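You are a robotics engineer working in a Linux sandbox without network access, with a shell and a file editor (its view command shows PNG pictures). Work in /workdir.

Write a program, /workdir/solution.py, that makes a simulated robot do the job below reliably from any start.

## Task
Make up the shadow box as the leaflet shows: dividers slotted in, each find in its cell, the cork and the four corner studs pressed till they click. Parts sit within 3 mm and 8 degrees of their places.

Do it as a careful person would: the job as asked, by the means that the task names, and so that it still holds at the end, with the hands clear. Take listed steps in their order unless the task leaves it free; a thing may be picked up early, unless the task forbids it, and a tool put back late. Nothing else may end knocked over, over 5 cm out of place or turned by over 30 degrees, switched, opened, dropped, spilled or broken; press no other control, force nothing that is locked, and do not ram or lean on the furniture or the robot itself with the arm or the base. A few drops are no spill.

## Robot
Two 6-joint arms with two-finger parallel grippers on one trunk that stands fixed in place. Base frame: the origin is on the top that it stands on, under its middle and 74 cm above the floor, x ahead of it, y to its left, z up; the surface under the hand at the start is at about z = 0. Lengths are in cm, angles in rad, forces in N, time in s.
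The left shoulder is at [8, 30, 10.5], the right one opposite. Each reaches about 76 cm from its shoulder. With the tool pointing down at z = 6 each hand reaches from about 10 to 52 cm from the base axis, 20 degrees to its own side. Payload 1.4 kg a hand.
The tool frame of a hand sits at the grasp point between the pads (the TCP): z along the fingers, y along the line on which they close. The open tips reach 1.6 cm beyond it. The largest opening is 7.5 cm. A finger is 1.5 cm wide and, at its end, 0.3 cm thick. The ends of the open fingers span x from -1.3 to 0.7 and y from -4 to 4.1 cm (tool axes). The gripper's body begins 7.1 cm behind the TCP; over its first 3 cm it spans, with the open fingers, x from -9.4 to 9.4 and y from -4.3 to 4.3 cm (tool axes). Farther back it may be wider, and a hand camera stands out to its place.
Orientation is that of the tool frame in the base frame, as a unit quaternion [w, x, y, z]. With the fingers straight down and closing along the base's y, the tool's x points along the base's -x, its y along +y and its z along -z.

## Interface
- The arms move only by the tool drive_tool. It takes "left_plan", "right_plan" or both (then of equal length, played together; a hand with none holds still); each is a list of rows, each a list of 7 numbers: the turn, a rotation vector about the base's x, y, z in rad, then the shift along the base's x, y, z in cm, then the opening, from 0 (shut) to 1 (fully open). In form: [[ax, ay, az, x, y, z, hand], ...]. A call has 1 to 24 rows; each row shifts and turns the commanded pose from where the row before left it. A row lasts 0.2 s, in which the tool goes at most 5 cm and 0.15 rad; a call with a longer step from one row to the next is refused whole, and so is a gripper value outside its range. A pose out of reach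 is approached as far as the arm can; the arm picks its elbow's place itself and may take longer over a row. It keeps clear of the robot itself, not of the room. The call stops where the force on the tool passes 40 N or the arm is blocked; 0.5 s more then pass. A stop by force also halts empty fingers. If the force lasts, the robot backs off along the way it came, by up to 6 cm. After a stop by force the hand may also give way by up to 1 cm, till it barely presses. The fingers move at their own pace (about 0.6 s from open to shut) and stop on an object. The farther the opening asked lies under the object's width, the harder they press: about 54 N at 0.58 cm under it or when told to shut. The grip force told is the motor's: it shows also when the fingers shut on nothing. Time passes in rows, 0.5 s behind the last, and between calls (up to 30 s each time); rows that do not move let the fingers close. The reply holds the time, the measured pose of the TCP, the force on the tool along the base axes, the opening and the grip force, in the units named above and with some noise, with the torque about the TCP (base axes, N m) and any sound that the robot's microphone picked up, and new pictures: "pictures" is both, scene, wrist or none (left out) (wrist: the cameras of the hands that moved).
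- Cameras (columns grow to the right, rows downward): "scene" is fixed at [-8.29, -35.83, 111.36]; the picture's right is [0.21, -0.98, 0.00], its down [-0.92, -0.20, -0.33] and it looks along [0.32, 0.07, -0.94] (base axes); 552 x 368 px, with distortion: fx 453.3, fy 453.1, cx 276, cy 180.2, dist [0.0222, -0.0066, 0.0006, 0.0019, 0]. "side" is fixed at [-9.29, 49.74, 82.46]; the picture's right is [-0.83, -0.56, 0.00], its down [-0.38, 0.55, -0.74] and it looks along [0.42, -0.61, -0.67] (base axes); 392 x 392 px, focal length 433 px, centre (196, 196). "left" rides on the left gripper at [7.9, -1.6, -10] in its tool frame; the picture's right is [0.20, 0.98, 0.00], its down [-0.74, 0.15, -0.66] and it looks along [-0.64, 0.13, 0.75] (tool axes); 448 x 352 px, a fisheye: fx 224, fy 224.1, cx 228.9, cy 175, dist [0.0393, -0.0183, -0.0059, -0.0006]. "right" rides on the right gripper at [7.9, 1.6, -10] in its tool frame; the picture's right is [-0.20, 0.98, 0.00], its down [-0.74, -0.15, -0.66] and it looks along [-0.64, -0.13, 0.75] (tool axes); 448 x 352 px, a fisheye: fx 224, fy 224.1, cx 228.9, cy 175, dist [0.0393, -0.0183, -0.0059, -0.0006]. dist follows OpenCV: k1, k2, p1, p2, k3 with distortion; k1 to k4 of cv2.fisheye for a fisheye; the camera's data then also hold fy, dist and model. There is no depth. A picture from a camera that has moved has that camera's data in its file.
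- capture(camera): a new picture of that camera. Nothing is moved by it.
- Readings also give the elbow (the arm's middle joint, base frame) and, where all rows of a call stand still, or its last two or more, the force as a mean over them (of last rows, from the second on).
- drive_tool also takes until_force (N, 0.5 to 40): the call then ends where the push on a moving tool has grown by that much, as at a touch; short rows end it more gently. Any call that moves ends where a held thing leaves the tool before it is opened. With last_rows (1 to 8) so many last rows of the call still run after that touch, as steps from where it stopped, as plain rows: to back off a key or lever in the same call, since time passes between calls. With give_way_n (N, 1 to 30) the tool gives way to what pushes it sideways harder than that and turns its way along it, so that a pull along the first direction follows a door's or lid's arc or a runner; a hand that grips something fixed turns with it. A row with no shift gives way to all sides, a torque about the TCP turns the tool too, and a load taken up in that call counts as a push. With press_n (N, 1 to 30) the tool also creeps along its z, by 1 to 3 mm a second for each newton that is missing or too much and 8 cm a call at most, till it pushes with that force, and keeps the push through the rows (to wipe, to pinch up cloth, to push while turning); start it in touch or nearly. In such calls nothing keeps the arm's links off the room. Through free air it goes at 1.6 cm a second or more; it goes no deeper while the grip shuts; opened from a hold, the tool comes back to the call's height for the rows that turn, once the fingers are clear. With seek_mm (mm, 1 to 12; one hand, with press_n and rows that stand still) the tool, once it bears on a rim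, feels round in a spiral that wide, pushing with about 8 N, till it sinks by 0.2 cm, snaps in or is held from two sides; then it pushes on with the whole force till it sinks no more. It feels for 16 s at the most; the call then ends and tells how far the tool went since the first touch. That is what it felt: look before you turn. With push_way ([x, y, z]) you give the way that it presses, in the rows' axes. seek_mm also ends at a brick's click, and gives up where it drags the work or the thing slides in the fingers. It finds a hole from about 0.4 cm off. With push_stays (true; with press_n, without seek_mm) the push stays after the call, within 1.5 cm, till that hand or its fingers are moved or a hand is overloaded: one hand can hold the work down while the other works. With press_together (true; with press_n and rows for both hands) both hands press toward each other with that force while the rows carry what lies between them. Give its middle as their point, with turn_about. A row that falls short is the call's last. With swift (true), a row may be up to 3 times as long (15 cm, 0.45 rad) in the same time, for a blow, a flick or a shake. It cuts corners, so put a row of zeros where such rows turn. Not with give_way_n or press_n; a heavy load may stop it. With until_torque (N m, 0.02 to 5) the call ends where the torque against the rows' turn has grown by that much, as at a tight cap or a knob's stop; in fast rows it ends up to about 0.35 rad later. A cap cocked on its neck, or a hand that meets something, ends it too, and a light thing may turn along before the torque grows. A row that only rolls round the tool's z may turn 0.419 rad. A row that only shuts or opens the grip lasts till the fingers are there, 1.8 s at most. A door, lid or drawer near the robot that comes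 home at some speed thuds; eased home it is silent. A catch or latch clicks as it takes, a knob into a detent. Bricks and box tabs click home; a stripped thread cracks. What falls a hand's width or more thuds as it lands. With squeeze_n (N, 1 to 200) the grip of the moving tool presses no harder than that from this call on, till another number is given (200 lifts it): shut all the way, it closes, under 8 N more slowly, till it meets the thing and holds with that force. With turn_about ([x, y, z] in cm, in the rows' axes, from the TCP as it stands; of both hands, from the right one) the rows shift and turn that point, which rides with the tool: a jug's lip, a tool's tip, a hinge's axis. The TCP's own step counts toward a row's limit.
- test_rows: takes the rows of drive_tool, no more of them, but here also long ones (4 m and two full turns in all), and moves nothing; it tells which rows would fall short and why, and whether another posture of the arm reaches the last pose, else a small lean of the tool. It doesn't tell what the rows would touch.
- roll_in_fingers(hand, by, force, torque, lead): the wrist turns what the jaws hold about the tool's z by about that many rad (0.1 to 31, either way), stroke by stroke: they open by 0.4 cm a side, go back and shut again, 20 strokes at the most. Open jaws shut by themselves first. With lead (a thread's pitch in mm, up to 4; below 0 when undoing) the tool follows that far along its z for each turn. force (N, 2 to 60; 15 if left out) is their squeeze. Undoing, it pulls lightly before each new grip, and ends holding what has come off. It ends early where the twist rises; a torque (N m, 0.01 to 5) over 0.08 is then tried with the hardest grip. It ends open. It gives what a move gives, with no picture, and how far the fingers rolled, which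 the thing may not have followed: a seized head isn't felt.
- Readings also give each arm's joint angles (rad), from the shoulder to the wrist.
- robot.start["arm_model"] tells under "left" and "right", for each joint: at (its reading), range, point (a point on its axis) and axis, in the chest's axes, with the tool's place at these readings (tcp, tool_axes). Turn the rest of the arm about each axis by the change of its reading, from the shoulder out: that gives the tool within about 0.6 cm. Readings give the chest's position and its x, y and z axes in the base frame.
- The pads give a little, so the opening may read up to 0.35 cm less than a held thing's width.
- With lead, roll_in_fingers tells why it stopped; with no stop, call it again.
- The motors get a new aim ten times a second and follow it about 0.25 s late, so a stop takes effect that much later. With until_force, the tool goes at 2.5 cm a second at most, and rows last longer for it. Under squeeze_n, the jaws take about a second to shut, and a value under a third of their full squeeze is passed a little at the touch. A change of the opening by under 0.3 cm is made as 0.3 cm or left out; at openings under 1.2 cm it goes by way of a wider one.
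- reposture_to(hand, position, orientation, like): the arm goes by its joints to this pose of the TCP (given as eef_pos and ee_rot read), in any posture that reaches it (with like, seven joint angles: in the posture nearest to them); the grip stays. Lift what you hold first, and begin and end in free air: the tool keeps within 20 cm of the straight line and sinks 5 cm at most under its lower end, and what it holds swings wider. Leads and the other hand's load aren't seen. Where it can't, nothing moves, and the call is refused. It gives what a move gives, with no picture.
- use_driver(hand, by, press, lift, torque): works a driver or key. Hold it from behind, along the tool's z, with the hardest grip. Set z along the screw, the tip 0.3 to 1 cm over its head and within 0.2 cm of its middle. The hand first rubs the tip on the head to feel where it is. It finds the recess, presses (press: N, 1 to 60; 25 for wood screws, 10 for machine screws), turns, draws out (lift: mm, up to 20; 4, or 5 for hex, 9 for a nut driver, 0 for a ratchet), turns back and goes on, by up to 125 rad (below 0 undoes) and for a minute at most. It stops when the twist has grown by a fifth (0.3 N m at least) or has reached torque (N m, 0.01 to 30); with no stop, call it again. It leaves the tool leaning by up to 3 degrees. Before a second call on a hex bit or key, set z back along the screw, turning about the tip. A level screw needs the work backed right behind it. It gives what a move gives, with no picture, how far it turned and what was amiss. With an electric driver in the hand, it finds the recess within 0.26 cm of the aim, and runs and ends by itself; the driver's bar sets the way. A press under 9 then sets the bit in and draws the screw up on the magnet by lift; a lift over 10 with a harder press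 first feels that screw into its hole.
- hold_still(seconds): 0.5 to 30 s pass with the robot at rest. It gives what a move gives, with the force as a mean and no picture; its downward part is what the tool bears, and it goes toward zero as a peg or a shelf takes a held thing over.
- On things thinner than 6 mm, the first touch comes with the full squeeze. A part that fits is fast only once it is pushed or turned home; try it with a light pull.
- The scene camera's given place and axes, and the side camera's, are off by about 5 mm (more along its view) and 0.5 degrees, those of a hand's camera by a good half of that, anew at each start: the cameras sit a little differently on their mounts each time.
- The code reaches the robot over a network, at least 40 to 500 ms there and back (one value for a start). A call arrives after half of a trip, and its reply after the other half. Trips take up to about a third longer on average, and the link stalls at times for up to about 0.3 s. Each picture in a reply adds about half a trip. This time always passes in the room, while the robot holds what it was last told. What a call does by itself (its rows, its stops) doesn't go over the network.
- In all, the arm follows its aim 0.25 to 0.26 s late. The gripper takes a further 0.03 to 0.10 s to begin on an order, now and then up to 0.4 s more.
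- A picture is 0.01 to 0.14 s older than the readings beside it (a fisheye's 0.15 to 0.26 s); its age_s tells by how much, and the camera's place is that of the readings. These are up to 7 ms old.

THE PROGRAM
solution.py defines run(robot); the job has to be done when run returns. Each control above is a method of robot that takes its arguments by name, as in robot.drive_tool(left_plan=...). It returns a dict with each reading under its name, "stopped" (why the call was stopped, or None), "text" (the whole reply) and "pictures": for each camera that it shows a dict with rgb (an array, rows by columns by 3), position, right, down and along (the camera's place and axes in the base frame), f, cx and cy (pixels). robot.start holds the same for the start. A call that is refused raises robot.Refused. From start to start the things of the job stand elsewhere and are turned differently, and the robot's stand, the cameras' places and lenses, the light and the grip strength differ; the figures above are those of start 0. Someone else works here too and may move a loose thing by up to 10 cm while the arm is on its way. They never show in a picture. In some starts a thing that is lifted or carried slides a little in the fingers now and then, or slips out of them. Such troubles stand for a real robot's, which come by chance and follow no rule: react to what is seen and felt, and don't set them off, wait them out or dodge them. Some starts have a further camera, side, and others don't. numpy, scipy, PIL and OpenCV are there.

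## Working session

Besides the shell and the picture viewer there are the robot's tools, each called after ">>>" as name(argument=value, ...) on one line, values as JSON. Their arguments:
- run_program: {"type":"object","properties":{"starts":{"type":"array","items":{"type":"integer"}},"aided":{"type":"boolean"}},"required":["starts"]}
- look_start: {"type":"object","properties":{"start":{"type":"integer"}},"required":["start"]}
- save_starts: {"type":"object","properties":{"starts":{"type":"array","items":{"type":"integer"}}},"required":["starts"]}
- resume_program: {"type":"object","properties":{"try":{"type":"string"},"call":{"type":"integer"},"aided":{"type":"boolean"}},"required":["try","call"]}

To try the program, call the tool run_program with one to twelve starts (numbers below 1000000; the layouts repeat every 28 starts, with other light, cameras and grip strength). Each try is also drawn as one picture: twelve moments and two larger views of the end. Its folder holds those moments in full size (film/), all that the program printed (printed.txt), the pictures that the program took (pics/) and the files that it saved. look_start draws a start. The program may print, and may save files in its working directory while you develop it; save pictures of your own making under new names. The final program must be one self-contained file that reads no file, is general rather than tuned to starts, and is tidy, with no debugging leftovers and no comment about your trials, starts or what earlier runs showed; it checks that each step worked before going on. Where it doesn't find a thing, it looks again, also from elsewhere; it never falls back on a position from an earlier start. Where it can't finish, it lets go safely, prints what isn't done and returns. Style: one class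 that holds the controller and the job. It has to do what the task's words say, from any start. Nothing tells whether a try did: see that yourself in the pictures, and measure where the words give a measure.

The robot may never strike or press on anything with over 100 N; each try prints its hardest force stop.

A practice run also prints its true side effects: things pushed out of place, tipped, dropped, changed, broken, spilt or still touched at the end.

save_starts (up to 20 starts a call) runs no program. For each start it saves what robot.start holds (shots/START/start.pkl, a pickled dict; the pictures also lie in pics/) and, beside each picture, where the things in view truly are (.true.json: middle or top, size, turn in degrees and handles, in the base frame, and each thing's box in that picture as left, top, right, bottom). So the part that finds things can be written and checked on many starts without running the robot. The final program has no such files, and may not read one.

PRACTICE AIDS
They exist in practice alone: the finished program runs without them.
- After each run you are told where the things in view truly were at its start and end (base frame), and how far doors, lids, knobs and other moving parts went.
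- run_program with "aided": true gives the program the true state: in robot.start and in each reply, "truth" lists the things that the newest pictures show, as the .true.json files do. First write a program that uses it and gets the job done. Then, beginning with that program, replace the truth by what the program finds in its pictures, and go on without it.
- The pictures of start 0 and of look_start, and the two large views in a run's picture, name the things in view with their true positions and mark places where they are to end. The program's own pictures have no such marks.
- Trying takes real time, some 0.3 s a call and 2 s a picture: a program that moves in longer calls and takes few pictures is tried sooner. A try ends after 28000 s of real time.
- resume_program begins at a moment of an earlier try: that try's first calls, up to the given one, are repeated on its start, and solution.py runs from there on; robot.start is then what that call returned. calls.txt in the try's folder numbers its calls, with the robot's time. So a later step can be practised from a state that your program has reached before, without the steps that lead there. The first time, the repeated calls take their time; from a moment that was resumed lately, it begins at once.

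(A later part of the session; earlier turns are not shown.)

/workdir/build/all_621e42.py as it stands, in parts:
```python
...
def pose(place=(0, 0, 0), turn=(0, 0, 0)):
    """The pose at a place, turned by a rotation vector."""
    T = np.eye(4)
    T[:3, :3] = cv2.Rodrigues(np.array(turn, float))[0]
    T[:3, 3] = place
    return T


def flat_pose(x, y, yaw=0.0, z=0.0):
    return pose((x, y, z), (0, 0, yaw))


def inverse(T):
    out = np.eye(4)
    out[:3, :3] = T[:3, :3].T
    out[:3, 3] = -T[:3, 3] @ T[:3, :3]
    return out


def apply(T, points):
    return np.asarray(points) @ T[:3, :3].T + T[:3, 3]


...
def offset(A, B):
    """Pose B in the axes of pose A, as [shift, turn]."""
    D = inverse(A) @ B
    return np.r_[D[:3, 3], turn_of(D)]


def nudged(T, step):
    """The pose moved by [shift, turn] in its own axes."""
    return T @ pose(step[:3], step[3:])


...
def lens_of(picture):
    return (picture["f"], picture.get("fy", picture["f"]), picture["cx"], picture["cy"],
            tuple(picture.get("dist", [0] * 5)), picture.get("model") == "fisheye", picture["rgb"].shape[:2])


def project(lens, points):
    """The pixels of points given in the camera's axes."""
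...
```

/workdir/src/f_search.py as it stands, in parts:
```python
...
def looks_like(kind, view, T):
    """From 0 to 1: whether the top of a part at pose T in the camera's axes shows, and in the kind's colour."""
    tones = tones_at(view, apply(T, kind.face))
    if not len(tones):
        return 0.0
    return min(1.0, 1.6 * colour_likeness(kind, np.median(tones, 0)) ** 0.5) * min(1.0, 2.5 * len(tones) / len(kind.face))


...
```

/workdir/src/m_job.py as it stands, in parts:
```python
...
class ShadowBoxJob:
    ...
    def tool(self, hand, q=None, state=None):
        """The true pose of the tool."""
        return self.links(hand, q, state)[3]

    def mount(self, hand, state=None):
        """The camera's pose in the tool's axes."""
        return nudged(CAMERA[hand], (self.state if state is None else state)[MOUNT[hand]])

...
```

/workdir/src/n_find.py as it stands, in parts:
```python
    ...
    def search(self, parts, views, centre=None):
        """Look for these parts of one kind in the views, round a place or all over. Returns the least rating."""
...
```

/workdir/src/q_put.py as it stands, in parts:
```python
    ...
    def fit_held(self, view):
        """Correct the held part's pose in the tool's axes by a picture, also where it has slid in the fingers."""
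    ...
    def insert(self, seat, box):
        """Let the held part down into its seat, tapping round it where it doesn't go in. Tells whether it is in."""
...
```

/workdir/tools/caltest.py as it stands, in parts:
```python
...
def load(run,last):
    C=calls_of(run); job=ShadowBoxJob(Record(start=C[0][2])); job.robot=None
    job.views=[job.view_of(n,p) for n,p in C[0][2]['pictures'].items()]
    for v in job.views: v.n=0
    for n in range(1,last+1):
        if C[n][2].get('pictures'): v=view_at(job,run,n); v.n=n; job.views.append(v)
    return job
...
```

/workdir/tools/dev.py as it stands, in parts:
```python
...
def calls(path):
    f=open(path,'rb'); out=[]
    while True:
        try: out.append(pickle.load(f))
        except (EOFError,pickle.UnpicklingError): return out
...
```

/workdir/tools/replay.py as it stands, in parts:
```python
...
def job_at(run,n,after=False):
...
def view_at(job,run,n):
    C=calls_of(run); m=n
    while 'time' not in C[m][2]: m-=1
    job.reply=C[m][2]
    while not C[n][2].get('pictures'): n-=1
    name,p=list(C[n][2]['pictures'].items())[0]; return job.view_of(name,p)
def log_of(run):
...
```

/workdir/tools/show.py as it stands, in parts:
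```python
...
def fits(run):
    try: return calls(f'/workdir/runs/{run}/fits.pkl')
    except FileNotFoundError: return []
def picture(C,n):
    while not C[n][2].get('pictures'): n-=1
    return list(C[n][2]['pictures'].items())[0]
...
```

```bash
cd /workdir/tools; cat > /tmp/mask.py <<'E'
import sys; sys.path.insert(0,'/workdir/tools')
from replay import *
run='019_start22'
for n in (642,644,646,724):
    job=job_at(run,642); v=view_at(job,run,n); h=job.held; k=h.part.kind
    eye=inverse(job.mount(h.hand)); tool=inverse(h.pose)
    pinch = flat_pose(*apply(tool, (0, 0, 1))[:2], np.arctan2(-tool[0, 1], tool[1, 1]), k.band[1] - 0.4)
    for gain in (1,3):
        bare=Record(image=v.image*gain,tones=v.tones,lens=v.lens,clear=np.full_like(v.clear,255)); out=[]
        for x in np.arange(-.6,.61,.2):
          for p in np.arange(-.6,.61,.1):
            st=eye@h.pose@nudged(pinch,(x,0,0,0,p,0))@inverse(pinch)
            r=fit(bare,k.solid,st,[.15,.2,.15,.1,.03,.05],(2.5,2,1.5,1.5)); out.append((r.share,offset(pinch,inverse(eye@h.pose)@r.pose@pinch),looks_like(k,bare,r.pose)))
        s,o,l=max(out,key=lambda a:a[0]); print(n,gain,'%.2f look %.2f'%(s,l),o.round(2))
E
python /tmp/mask.py; sed -n 1,30p ../src/f_search.py; grep -n "def colour_likeness" -A14 ../src/f_search.py
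```

```text
642 1 0.65 look 1.00 [ 0.13  0.07 -0.16 -0.    0.04 -0.03]
642 3 0.70 look 1.00 [ 0.15  0.07 -0.17 -0.    0.04 -0.03]
644 1 0.55 look 1.00 [ 0.39 -0.01 -0.03  0.01  0.58 -0.  ]
644 3 0.61 look 1.00 [ 0.12  0.07 -0.17 -0.    0.04 -0.03]
646 1 0.79 look 1.00 [ 0.24  0.05 -0.25  0.    0.04 -0.03]
646 3 0.82 look 1.00 [ 0.2   0.05 -0.22 -0.    0.04 -0.03]
724 1 0.65 look 1.00 [ 0.3   0.04 -0.23  0.01  0.26 -0.03]
724 3 0.70 look 1.00 [ 0.31  0.04 -0.24  0.01  0.26 -0.03]
# ------------------------------------------------------------------------------------ finding things

WARMTH, GREEN, LIGHT = range(3)
GRID = np.stack(np.meshgrid(np.arange(-25.0, 86), np.arange(-90.0, 91), indexing="ij"), -1)


def colours(image):
    """Warmth, greenness and lightness of each pixel; warmth and lightness are counted from the table's."""
    red, green, blue = cv2.split(np.log(cv2.GaussianBlur(image, (0, 0), 0.7) + 4))
    tones = np.dstack([red - blue, green - (red + blue) / 2, (red + green + blue) / 3])
    table = (abs(tones[..., GREEN] - 0.14) < 0.04) & (tones[..., LIGHT] > 3.9) & (abs(tones[..., WARMTH] - 0.2) < 0.45)
    return tones - (np.median(tones[table], 0) if table.sum() > 500 else (0.15, 0, 4.9)) * np.array([1, 0, 1], np.float32)


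def table_likeness(tones):
    """From -1 on other things to 1 on the green table."""
    return np.clip(np.minimum((tones[..., GREEN] - 0.085) / 0.025, (0.3 - abs(tones[..., WARMTH])) / 0.08), -1, 1)


def top_view(views, measure, z, grid=GRID, steepest=0.25):
    """A measure of the pixels' colours, laid on the level plane at height z and averaged over the views."""
    total, weights = np.zeros(grid.shape[:2]), np.zeros(grid.shape[:2])
    for view in views:
        points = np.dstack([grid, np.full(grid.shape[:2], z)])
        local = apply(inverse(view.camera), points)
        pixels = project(view.lens, local)
        slope = (view.camera[2, 3] - z) / norm(local, axis=2)
        weight = (sample(view.clear, pixels) > 200) * (slope > steepest) * slope ** 2
        total += weight * measure(sample(view.tones, pixels))
        weights += weight
93:def colour_likeness(kind, tones):
94-    """From 0 to 1: how like the kind's colour these are, which glare pales and shade strengthens."""
95-    scale = (0.12, 0.04) + 0.07 * abs(kind.colours.mean(0))
96-    pale, strong = kind.colours / scale
97-    seen, way = tones[..., :LIGHT] / scale - pale, strong - pale
98-    miss = seen - np.clip(seen @ way / (way @ way), 0, 1)[..., None] * way
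99-    return np.exp(-0.5 * (miss ** 2).sum(-1))
100-
101-
102-def tones_at(view, points):
103-    """The colours of those points, given in the camera's axes, that the picture shows."""
104-    pixels = project(view.lens, points)[None]
105-    return sample(view.tones, pixels)[0, sample(view.clear, pixels)[0] > 200]
106-
107-
```

```bash
cd /workdir; awk -F'[# ]' '$2>=448 && $2<=475' runs/019_start19/log.txt | grep -v "box share\|BLOCKED\|held merit" | cut -c1-110; cd tools; python - <<'E'
from show import *
import json,glob
for f in glob.glob('/workdir/shots/0/pics/*scene*.true.json')[:1]:
    d=json.load(open(f)); L=d if isinstance(d,list) else list(d.values())[0]
    for t in L:
        if 'mask' in str(t) or 'domino' in str(t): print(t)
C=calls('/workdir/runs/019_start16/calls.pkl')
ims=[]
for run,n in (('019_start16',381),('019_start15',462),('019_start16',360),('019_start19',431)):
    F=[x for x in fits(run) if x[0]==n][0]; name,p=picture(calls(f'/workdir/runs/{run}/calls.pkl'),n)
    c=project(lens_of(p),apply(F[4][1][1],np.array([-3,3.15,2.6]))); im=p['rgb'][::-1,::-1,::-1]; c=np.array([447,351])-c
    im=cv2.getRectSubPix(np.ascontiguousarray(im),(50,50),tuple(map(float,c))); im=cv2.resize(im,None,fx=6,fy=6,interpolation=cv2.INTER_CUBIC); ims.append((255*(im/im.max())**.6).astype(np.uint8))
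cv2.imwrite('/workdir/v/a.png',np.hstack(ims))
E
```

```text
#448 t838  settle True n 5 err [-0.03 -0.11 0.06] miss [-0.03 -0.10 0.83] -0
#449 t839  glide insert  err [0.01 0.04 0.58] F [0 -0 2] miss [0.01 0.05 0.30] 2
#452 t844  settle True n 2 err [-0.02 0.00 0.07] miss [-0.01 0.01 0.84] -2
#453 t845  glide insert  err [0.15 -0.02 0.57] F [1 3 3] miss [0.17 -0.02 0.30] -4
#458 t853  settle True n 4 err [-0.01 0.05 -0.04] miss [0.06 0.05 0.73] -1
#459 t855  glide insert  err [0.01 -0.01 0.56] F [1 2 3] miss [0.08 -0.00 0.28] -2
#461 t857  settle True n 1 err [-0.03 -0.03 0.02] miss [-0.10 -0.03 0.79] -3
#462 t859  glide insert  err [0.06 -0.01 0.88] F [0 1 1] miss [0.01 -0.00 0.60] -4
#467 t867  settle True n 4 err [0.02 0.06 0.03] miss [0.02 0.13 0.80] 2
#468 t869  glide insert  err [0.07 0.08 1.02] F [-0 4 5] miss [0.09 0.17 0.74] 3
#471 t873  settle True n 2 err [-0.01 -0.01 -0.02] miss [-0.02 -0.07 0.74] 4
#472 t875  glide insert  err [0.09 0.06 0.55] F [1 2 3] miss [0.09 0.00 0.27] 2
#473 t876  glide <genexpr>  err [0.07 0.06 0.71] F [-1 1 2] miss [0.07 0.01 0.26] 2
#474 t878  glide <genexpr> 7 err [-0.09 0.01 0.51] F [-0 -1 9] miss [-0.10 -0.03 0.06] 4
#474 t878 insert True miss [-0.10 -0.03 0.06] 4
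#475 t880  glide ease  err [0.25 -0.02 0.27] F [1 5 2] Traceback (most recent call last):
  File "<stdin>", line 5, in <module>
TypeError: 'float' object is not iterable
```

View /workdir/v/a.png

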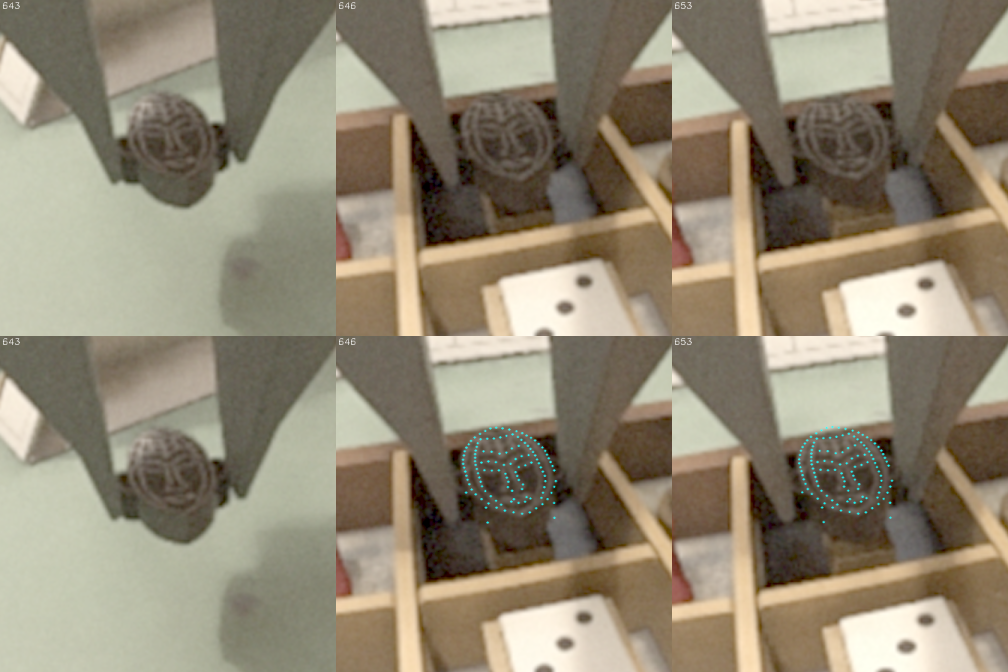

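```bash
cd /workdir/tools; cat > /tmp/bias.py <<'E'
import sys,glob,re,collections
import numpy as np
rows=[]
for f in sorted(glob.glob(f'/workdir/runs/{sys.argv[1]}*/log.txt')):
    r=None
    for l in open(f):
        m=re.search(r'PLAN (.*) (left|right) lean (\d+)',l)
        if m: r=dict(k=m[1],lean=int(m[3]),run=f[14:25],n=l.split()[0])
        if r is None: continue
        m=re.search(r'glide feel_table  err \[\S+ \S+ (\S+)\] F \[\S+ \S+ (\S+)\]',l)
        if m and 'close' not in r: r['fe']=float(m[1]); r['F']=float(m[2]); r['nf']=r.get('nf',0)+1
        m=re.search(r' table (-?[\d.]+)',l)
        if m and 'close' not in r: r['table']=float(m[1])
        m=re.search(r' settle True n \d+ err \[\S+ \S+ (\S+)\]',l)
        if m and 'close' not in r: r['se']=float(m[1])
        m=re.search(r'close True.*\[\S+ \S+ (\S+)\]',l)
        if m: r['close']=float(m[1])
        m=re.search(r'glide (insert|<genexpr>)  err.*miss \[\S+ \S+ (\S+)\]',l)
        if m: r['z']=float(m[2])
        if 'insert True' in l and 'table' in r and r['k'] not in('cork','corner stud'): rows.append(r)
A=np.array([[r[k] for k in('z','close','table','fe','F','lean','nf','se')] for r in rows]); print(len(A)); print(A.mean(0).round(2),A.std(0).round(2)); print(np.corrcoef(A.T)[0].round(2))
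X=np.c_[A[:,1:5],np.ones(len(A))]; c=np.linalg.lstsq(X,A[:,0],rcond=None)[0]; print(c.round(2),(A[:,0]-X@c).std())
for r in sorted(rows,key=lambda r:-r['z'])[:12]+sorted(rows,key=lambda r:r['z'])[:3]: print(*r.values())
print(list(rows[0]))
E
python /tmp/bias.py 01[89]
```

```text
89
[-0.05  0.11 -0.03  0.58  5.62  5.39  1.12 -0.01] [0.13 0.1  0.22 0.19 2.18 8.08 0.33 0.06]
[ 1.   -0.01  0.15  0.06 -0.05  0.06 -0.15 -0.05]
[ 0.02  0.16 -0.05 -0.01  0.03] 0.131892333764118
mask 10 019_start19 #431 -0.08 0.48 3.0 1 -0.07 0.09 0.26
mask 0 019_start13 #371 -0.01 0.41 3.0 1 -0.14 0.09 0.18
domino 20 019_start15 #443 -0.22 1.08 7.0 1 0.53 0.25 0.18
domino 0 019_start16 #360 -0.13 0.59 4.0 1 0.04 0.27 0.18
domino 10 019_start19 #393 0.08 0.39 3.0 1 -0.16 0.22 0.13
domino 0 018_start3/ #119 0.0 1.0 6.0 1 0.45 0.08 0.12
small bead 30 019_start15 #378 -0.08 1.08 5.0 1 0.53 -0.17 0.12
small bead 10 019_start12 #274 0.05 0.97 4.0 1 0.42 -0.17 0.11
domino 0 018_start1/ #231 0.05 0.42 2.0 1 -0.13 0.1 0.1
bottle 0 019_start22 #232 -0.1 0.81 4.0 1 0.26 0.41 0.1
small bead 0 019_start16 #294 0.04 0.48 6.0 1 -0.07 0.13 0.08
domino 10 019_start22 #609 0.01 0.36 4.0 1 -0.19 0.18 0.08
small cog 10 019_start15 #400 -0.13 0.58 4.0 1 0.03 0.15 -0.58
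small bead 20 019_start19 #324 0.06 0.4 5.0 1 -0.15 0.14 -0.46
small bead 0 019_start13 #276 -0.05 0.41 5.0 1 -0.14 0.1 -0.45
['k', 'lean', 'run', 'n', 'se', 'fe', 'F', 'nf', 'table', 'close', 'z']
```

```bash
cd /workdir/tools; cat > heldtest.py <<'E'
# heldtest.py RUN... : refit the held part in the first pictures after each pick
from replay import *
import collections
from multiprocessing import Pool
def one(run):
    out=[];L=log_of(run);job=None
    for i,(n,s,kind,hand) in enumerate(L):
        if s.startswith('close True'):
            job=job_at(run,n+1); job.held.width=getattr(job.held,'width',kind.holds[0][0]); k=0; p0=job.held.pose.copy()
        if s.startswith('held merit') and job and k<3:
            k+=1; v=view_at(job,run,n); job.fit_held(v); r=job.held.last
            out.append((kind.name,run,n,r.merit,r.share,offset(p0,job.held.pose),job.held.doubt))
    return out
if __name__=='__main__':
    runs=[os.path.basename(d) for p in sys.argv[1:] for d in sorted(glob.glob(f'/workdir/runs/{p}*'))]
    R=sum(Pool(2).map(one,runs),[]); pickle.dump(R,open('/tmp/held.pkl','wb'))
    for k in KINDS:
        r=[x for x in R if x[0]==k.name]
        if r: m=np.array([x[3] for x in r]); o=np.array([x[5] for x in r]); print('%-14s n %3d merit med %.2f min %.2f <.5: %d slid %d'%(k.name,len(r),np.median(m),m.min(),(m<.5).sum(),sum(x[6]>0 for x in r)),'rms',np.sqrt((o**2).mean(0))[[0,1,2,5]].round(2))
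    print([(x[0][:7],x[1][9:],x[2],round(x[3],2),round(x[4],2)) for x in R if x[3]<.5 or x[6]>0])
E
time python heldtest.py 019 | sed 's/np.float64//g; s/np.float32//g'
```

```text
long divider   n  30 merit med 0.72 min 0.57 <.5: 0 slid 0 rms [0.06 0.04 0.04 0.01]
short divider  n  96 merit med 0.71 min 0.41 <.5: 5 slid 1 rms [0.06 0.02 0.06 0.  ]
bottle         n  27 merit med 0.78 min 0.49 <.5: 1 slid 0 rms [0.03 0.04 0.   0.  ]
teal spool     n  24 merit med 0.88 min 0.74 <.5: 0 slid 2 rms [0.07 0.04 0.01 0.  ]
red spool      n  29 merit med 0.84 min 0.61 <.5: 0 slid 0 rms [0.06 0.05 0.   0.  ]
cork           n  27 merit med 0.83 min 0.62 <.5: 0 slid 0 rms [0.05 0.03 0.   0.  ]
large bead     n  18 merit med 0.87 min 0.52 <.5: 0 slid 0 rms [0.04 0.02 0.   0.  ]
large cog      n  20 merit med 0.81 min 0.64 <.5: 0 slid 0 rms [0.04 0.03 0.   0.02]
small bead     n  27 merit med 0.74 min 0.21 <.5: 5 slid 6 rms [0.04 0.05 0.12 0.  ]
small cog      n  27 merit med 0.83 min 0.69 <.5: 0 slid 0 rms [0.05 0.04 0.   0.01]
thimble        n  27 merit med 0.83 min 0.67 <.5: 0 slid 0 rms [0.05 0.04 0.   0.  ]
domino         n  24 merit med 0.87 min 0.71 <.5: 0 slid 0 rms [0.02 0.08 0.01 0.01]
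mask           n  31 merit med 0.80 min 0.62 <.5: 0 slid 3 rms [0.02 0.12 0.1  0.01]
corner stud    n 101 merit med 0.93 min 0.54 <.5: 0 slid 2 rms [0.05 0.04 0.05 0.  ]
[('bottle', '12', 162, (0.49), (0.83)), ('small b', '12', 283, (0.67), (0.7)), ('small b', '12', 285, (0.88), (0.89)), ('small b', '12', 287, (0.76), (0.76)), ('corner ', '12', 470, (0.64), (0.68)), ('corner ', '12', 474, (0.76), (0.81)), ('short d', '13', 84, (0.66), (0.82)), ('teal sp', '13', 161, (0.82), (0.86)), ('teal sp', '13', 164, (0.94), (0.94)), ('short d', '14', 170, (0.46), (0.71)), ('small b', '15', 388, (0.72), (0.74)), ('small b', '15', 391, (0.82), (0.82)), ('small b', '15', 394, (0.68), (0.69)), ('short d', '16', 121, (0.46), (0.74)), ('short d', '16', 165, (0.42), (0.76)), ('short d', '16', 167, (0.47), (0.81)), ('short d', '16', 169, (0.41), (0.66)), ('small b', '19', 334, (0.42), (0.9)), ('small b', '20', 1353, (0.42), (0.75)), ('small b', '22', 562, (0.46), (0.89)), ('small b', '22', 564, (0.21), (0.59)), ('small b', '22', 566, (0.31), (0.83)), ('mask', '22', 642, (0.64), (0.69)), ('mask', '22', 644, (0.62), (0.62)), ('mask', '22', 646, (0.79), (0.79))]
real	0m30.232s
user	0m51.451s
sys	0m0.836s
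```

```bash
cd /workdir/tools; cat > seatstat.py <<'E'
import sys,glob,re,collections
import numpy as np
first=collections.defaultdict(list); final=collections.defaultdict(list)
for f in sorted(glob.glob(f'/workdir/runs/{sys.argv[1]}*/log.txt')):
    fin=False; d=collections.defaultdict(list); cnt=collections.Counter()
    for l in open(f):
        if 'FINAL' in l: fin=True
        m=re.search(r'#(\d+) .*SEATED (.*) rating (\S+) share (\S+) n (\d+) \[(.*?)\] \[(.*?)\]',l)
        if m:
            v=(float(m[3]),np.hypot(*map(float,m[6].split()[:2])),int(m[5]))
            if fin: cnt[m[1],m[2]]+=1; d[m[2],cnt[m[1],m[2]]].append(v)
            else: first[m[2]].append(v)
    for (k,_),v in d.items(): final[k].append(max(v))
for k in first:
    a=np.array(first[k]); b=np.array(final[k] or [(0,0,0)])
    print('%-14s'%k,'first',np.sort(a[:,0])[:4],'miss',np.sort(a[:,1])[-2:].round(2),'| final',np.sort(b[:,0])[:3],'miss',b[:,1].max().round(2),'n',b[:,2].min())
E
python seatstat.py 019; awk -F'[# ]' '$2>=1202 && $2<=1290' ../runs/019_start14/log.txt | grep "PLAN\|held merit\|close\|table \|insert [TF]\|SEATED\|glide press" | cut -c1-105 | head -14;  awk -F'[# ]' '$2>=456 && $2<=500' ../runs/019_start12/log.txt | grep "PLAN\|held merit\|close\|table \|insert [TF]\|SEATED\|glide press\|drive" | cut -c1-105 | head -12
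```

```text
long divider   first [0.68 0.69 0.7  0.75] miss [0.31 0.31] | final [0.91 0.93 0.94] miss 0.2 n 64.0
short divider  first [0.65 0.71 0.74 0.74] miss [0.18 0.25] | final [0.87 0.87 0.88] miss 0.24 n 18.0
bottle         first [0.7  0.72 0.73 0.74] miss [0.12 0.13] | final [0. 0. 0.] miss 0.28 n 13.0
teal spool     first [0.73 0.78 0.79 0.79] miss [0.07 0.08] | final [0.81 0.84 0.9 ] miss 0.11 n 79.0
red spool      first [0.69 0.73 0.83 0.84] miss [0.07 0.08] | final [0.85 0.85 0.87] miss 0.1 n 80.0
cork           first [0.81 0.86 0.86 0.86] miss [0.09 0.1 ] | final [0.89 0.94 0.94] miss 0.08 n 31.0
large bead     first [0.03 0.06 0.08 0.64] miss [0.09 0.12] | final [0. 0. 0.] miss 0.13 n 40.0
large cog      first [0.6  0.8  0.82 0.84] miss [0.06 0.08] | final [0.16 0.19 0.19] miss 0.15 n 20.0
small bead     first [0.   0.   0.1  0.16] miss [0.11 0.18] | final [0.44 0.58 0.72] miss 0.34 n 23.0
small cog      first [0.01 0.41 0.77 0.81] miss [0.11 0.15] | final [0.39 0.52 0.88] miss 0.25 n 15.0
thimble        first [0.49 0.65 0.72 0.76] miss [0.08 0.1 ] | final [0.9  0.91 0.91] miss 0.11 n 31.0
domino         first [0.27 0.94 0.96 0.97] miss [0.1  0.23] | final [0.95 0.96 0.97] miss 0.16 n 91.0
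mask           first [0.89 0.89 0.9  0.9 ] miss [0.13 0.14] | final [0.89 0.93 0.93] miss 0.14 n 62.0
corner stud    first [0.   0.23 0.36 0.38] miss [0.27 0.31] | final [0. 0. 0.] miss 0.39 n 0.0
#1202 t1615 SEATED corner stud rating 0.94 share 0.94 n 17 [-0.01 0.06 0.00] [-1 -1 0]
#1202 t1615 PLAN corner stud right lean 10 cost 1.6 from [32 7] to [25 5] 
#1209 t1633  glide feel_table  err [-0.11 -0.10 0.49] F [-0 0 3] 
#1209 t1633  table -0.06
#1212 t1638  close True 1.16 51.8 [0.04 0.06 0.13]
#1213 t1639  held merit 0.80 n 15 [0.02 -0.00 -0.00] [-0 0 -0]  
#1215 t1642  held merit 0.43 n 15 [-0.01 -0.01 0.00] [0 -0 -0]  
#1217 t1644  held merit 0.26 n 15 [0.00 0.00 0.00] [0 0 0]  miss [0.01 -0.10 0.92] 6
#1224 t1655  held merit 0.29 n 15 [0.00 0.00 0.00] [0 0 0]  miss [0.21 -0.03 0.60] 2
#1231 t1667  held merit 0.32 n 15 [0.00 0.00 0.00] [0 0 0]  miss [0.18 -0.05 0.61] 4
#1238 t1678  held merit 0.28 n 15 [0.00 0.00 0.00] [0 0 0]  miss [0.38 -0.11 0.62] 5
#1245 t1690  held merit 0.22 n 15 [0.00 0.00 0.00] [0 0 0]  miss [0.24 -0.05 0.61] 0
#1252 t1702  held merit 0.32 n 15 [0.00 0.00 0.00] [0 0 0]  miss [0.25 -0.05 0.60] 1
#1258 t1711  held merit 0.45 n 15 [0.01 0.00 -0.00] [0 -0 0]  miss [0.16 -0.11 0.61] 5
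#456 t801 SEATED corner stud rating 0.00 share 0.83 n 15 [-0.11 -0.08 0.01] [-0 -1 -0]
#456 t801 PLAN corner stud left lean 45 cost 5.3 from [53 9] to [38 -23] 
#461 t812  glide feel_table  err [0.09 0.02 0.13] F [-3 1 6] 
#462 t813  glide feel_table  err [0.08 -0.00 0.59] F [-3 -0 6] 
#462 t813  table -0.41
#466 t820  close True 1.15 54.7 [-0.04 0.02 0.13]
#467 t822  held merit 0.21 n 16 [0.00 0.00 0.00] [0 0 0]  
#470 t828  held merit 0.10 n 13 [0.00 0.00 0.00] [0 0 0]  
#474 t834  held merit 0.22 n 13 [0.00 0.00 0.00] [0 0 0]  miss [-0.03 0.02 1.57] -3
#478 t840 insert False 
#482 t845  held merit 0.70 n 15 [0.03 0.01 -0.03] [-0 -0 -0]  
#485 t850  glide feel_table  err [0.00 -0.31 0.70] F [-1 2 3] 
```

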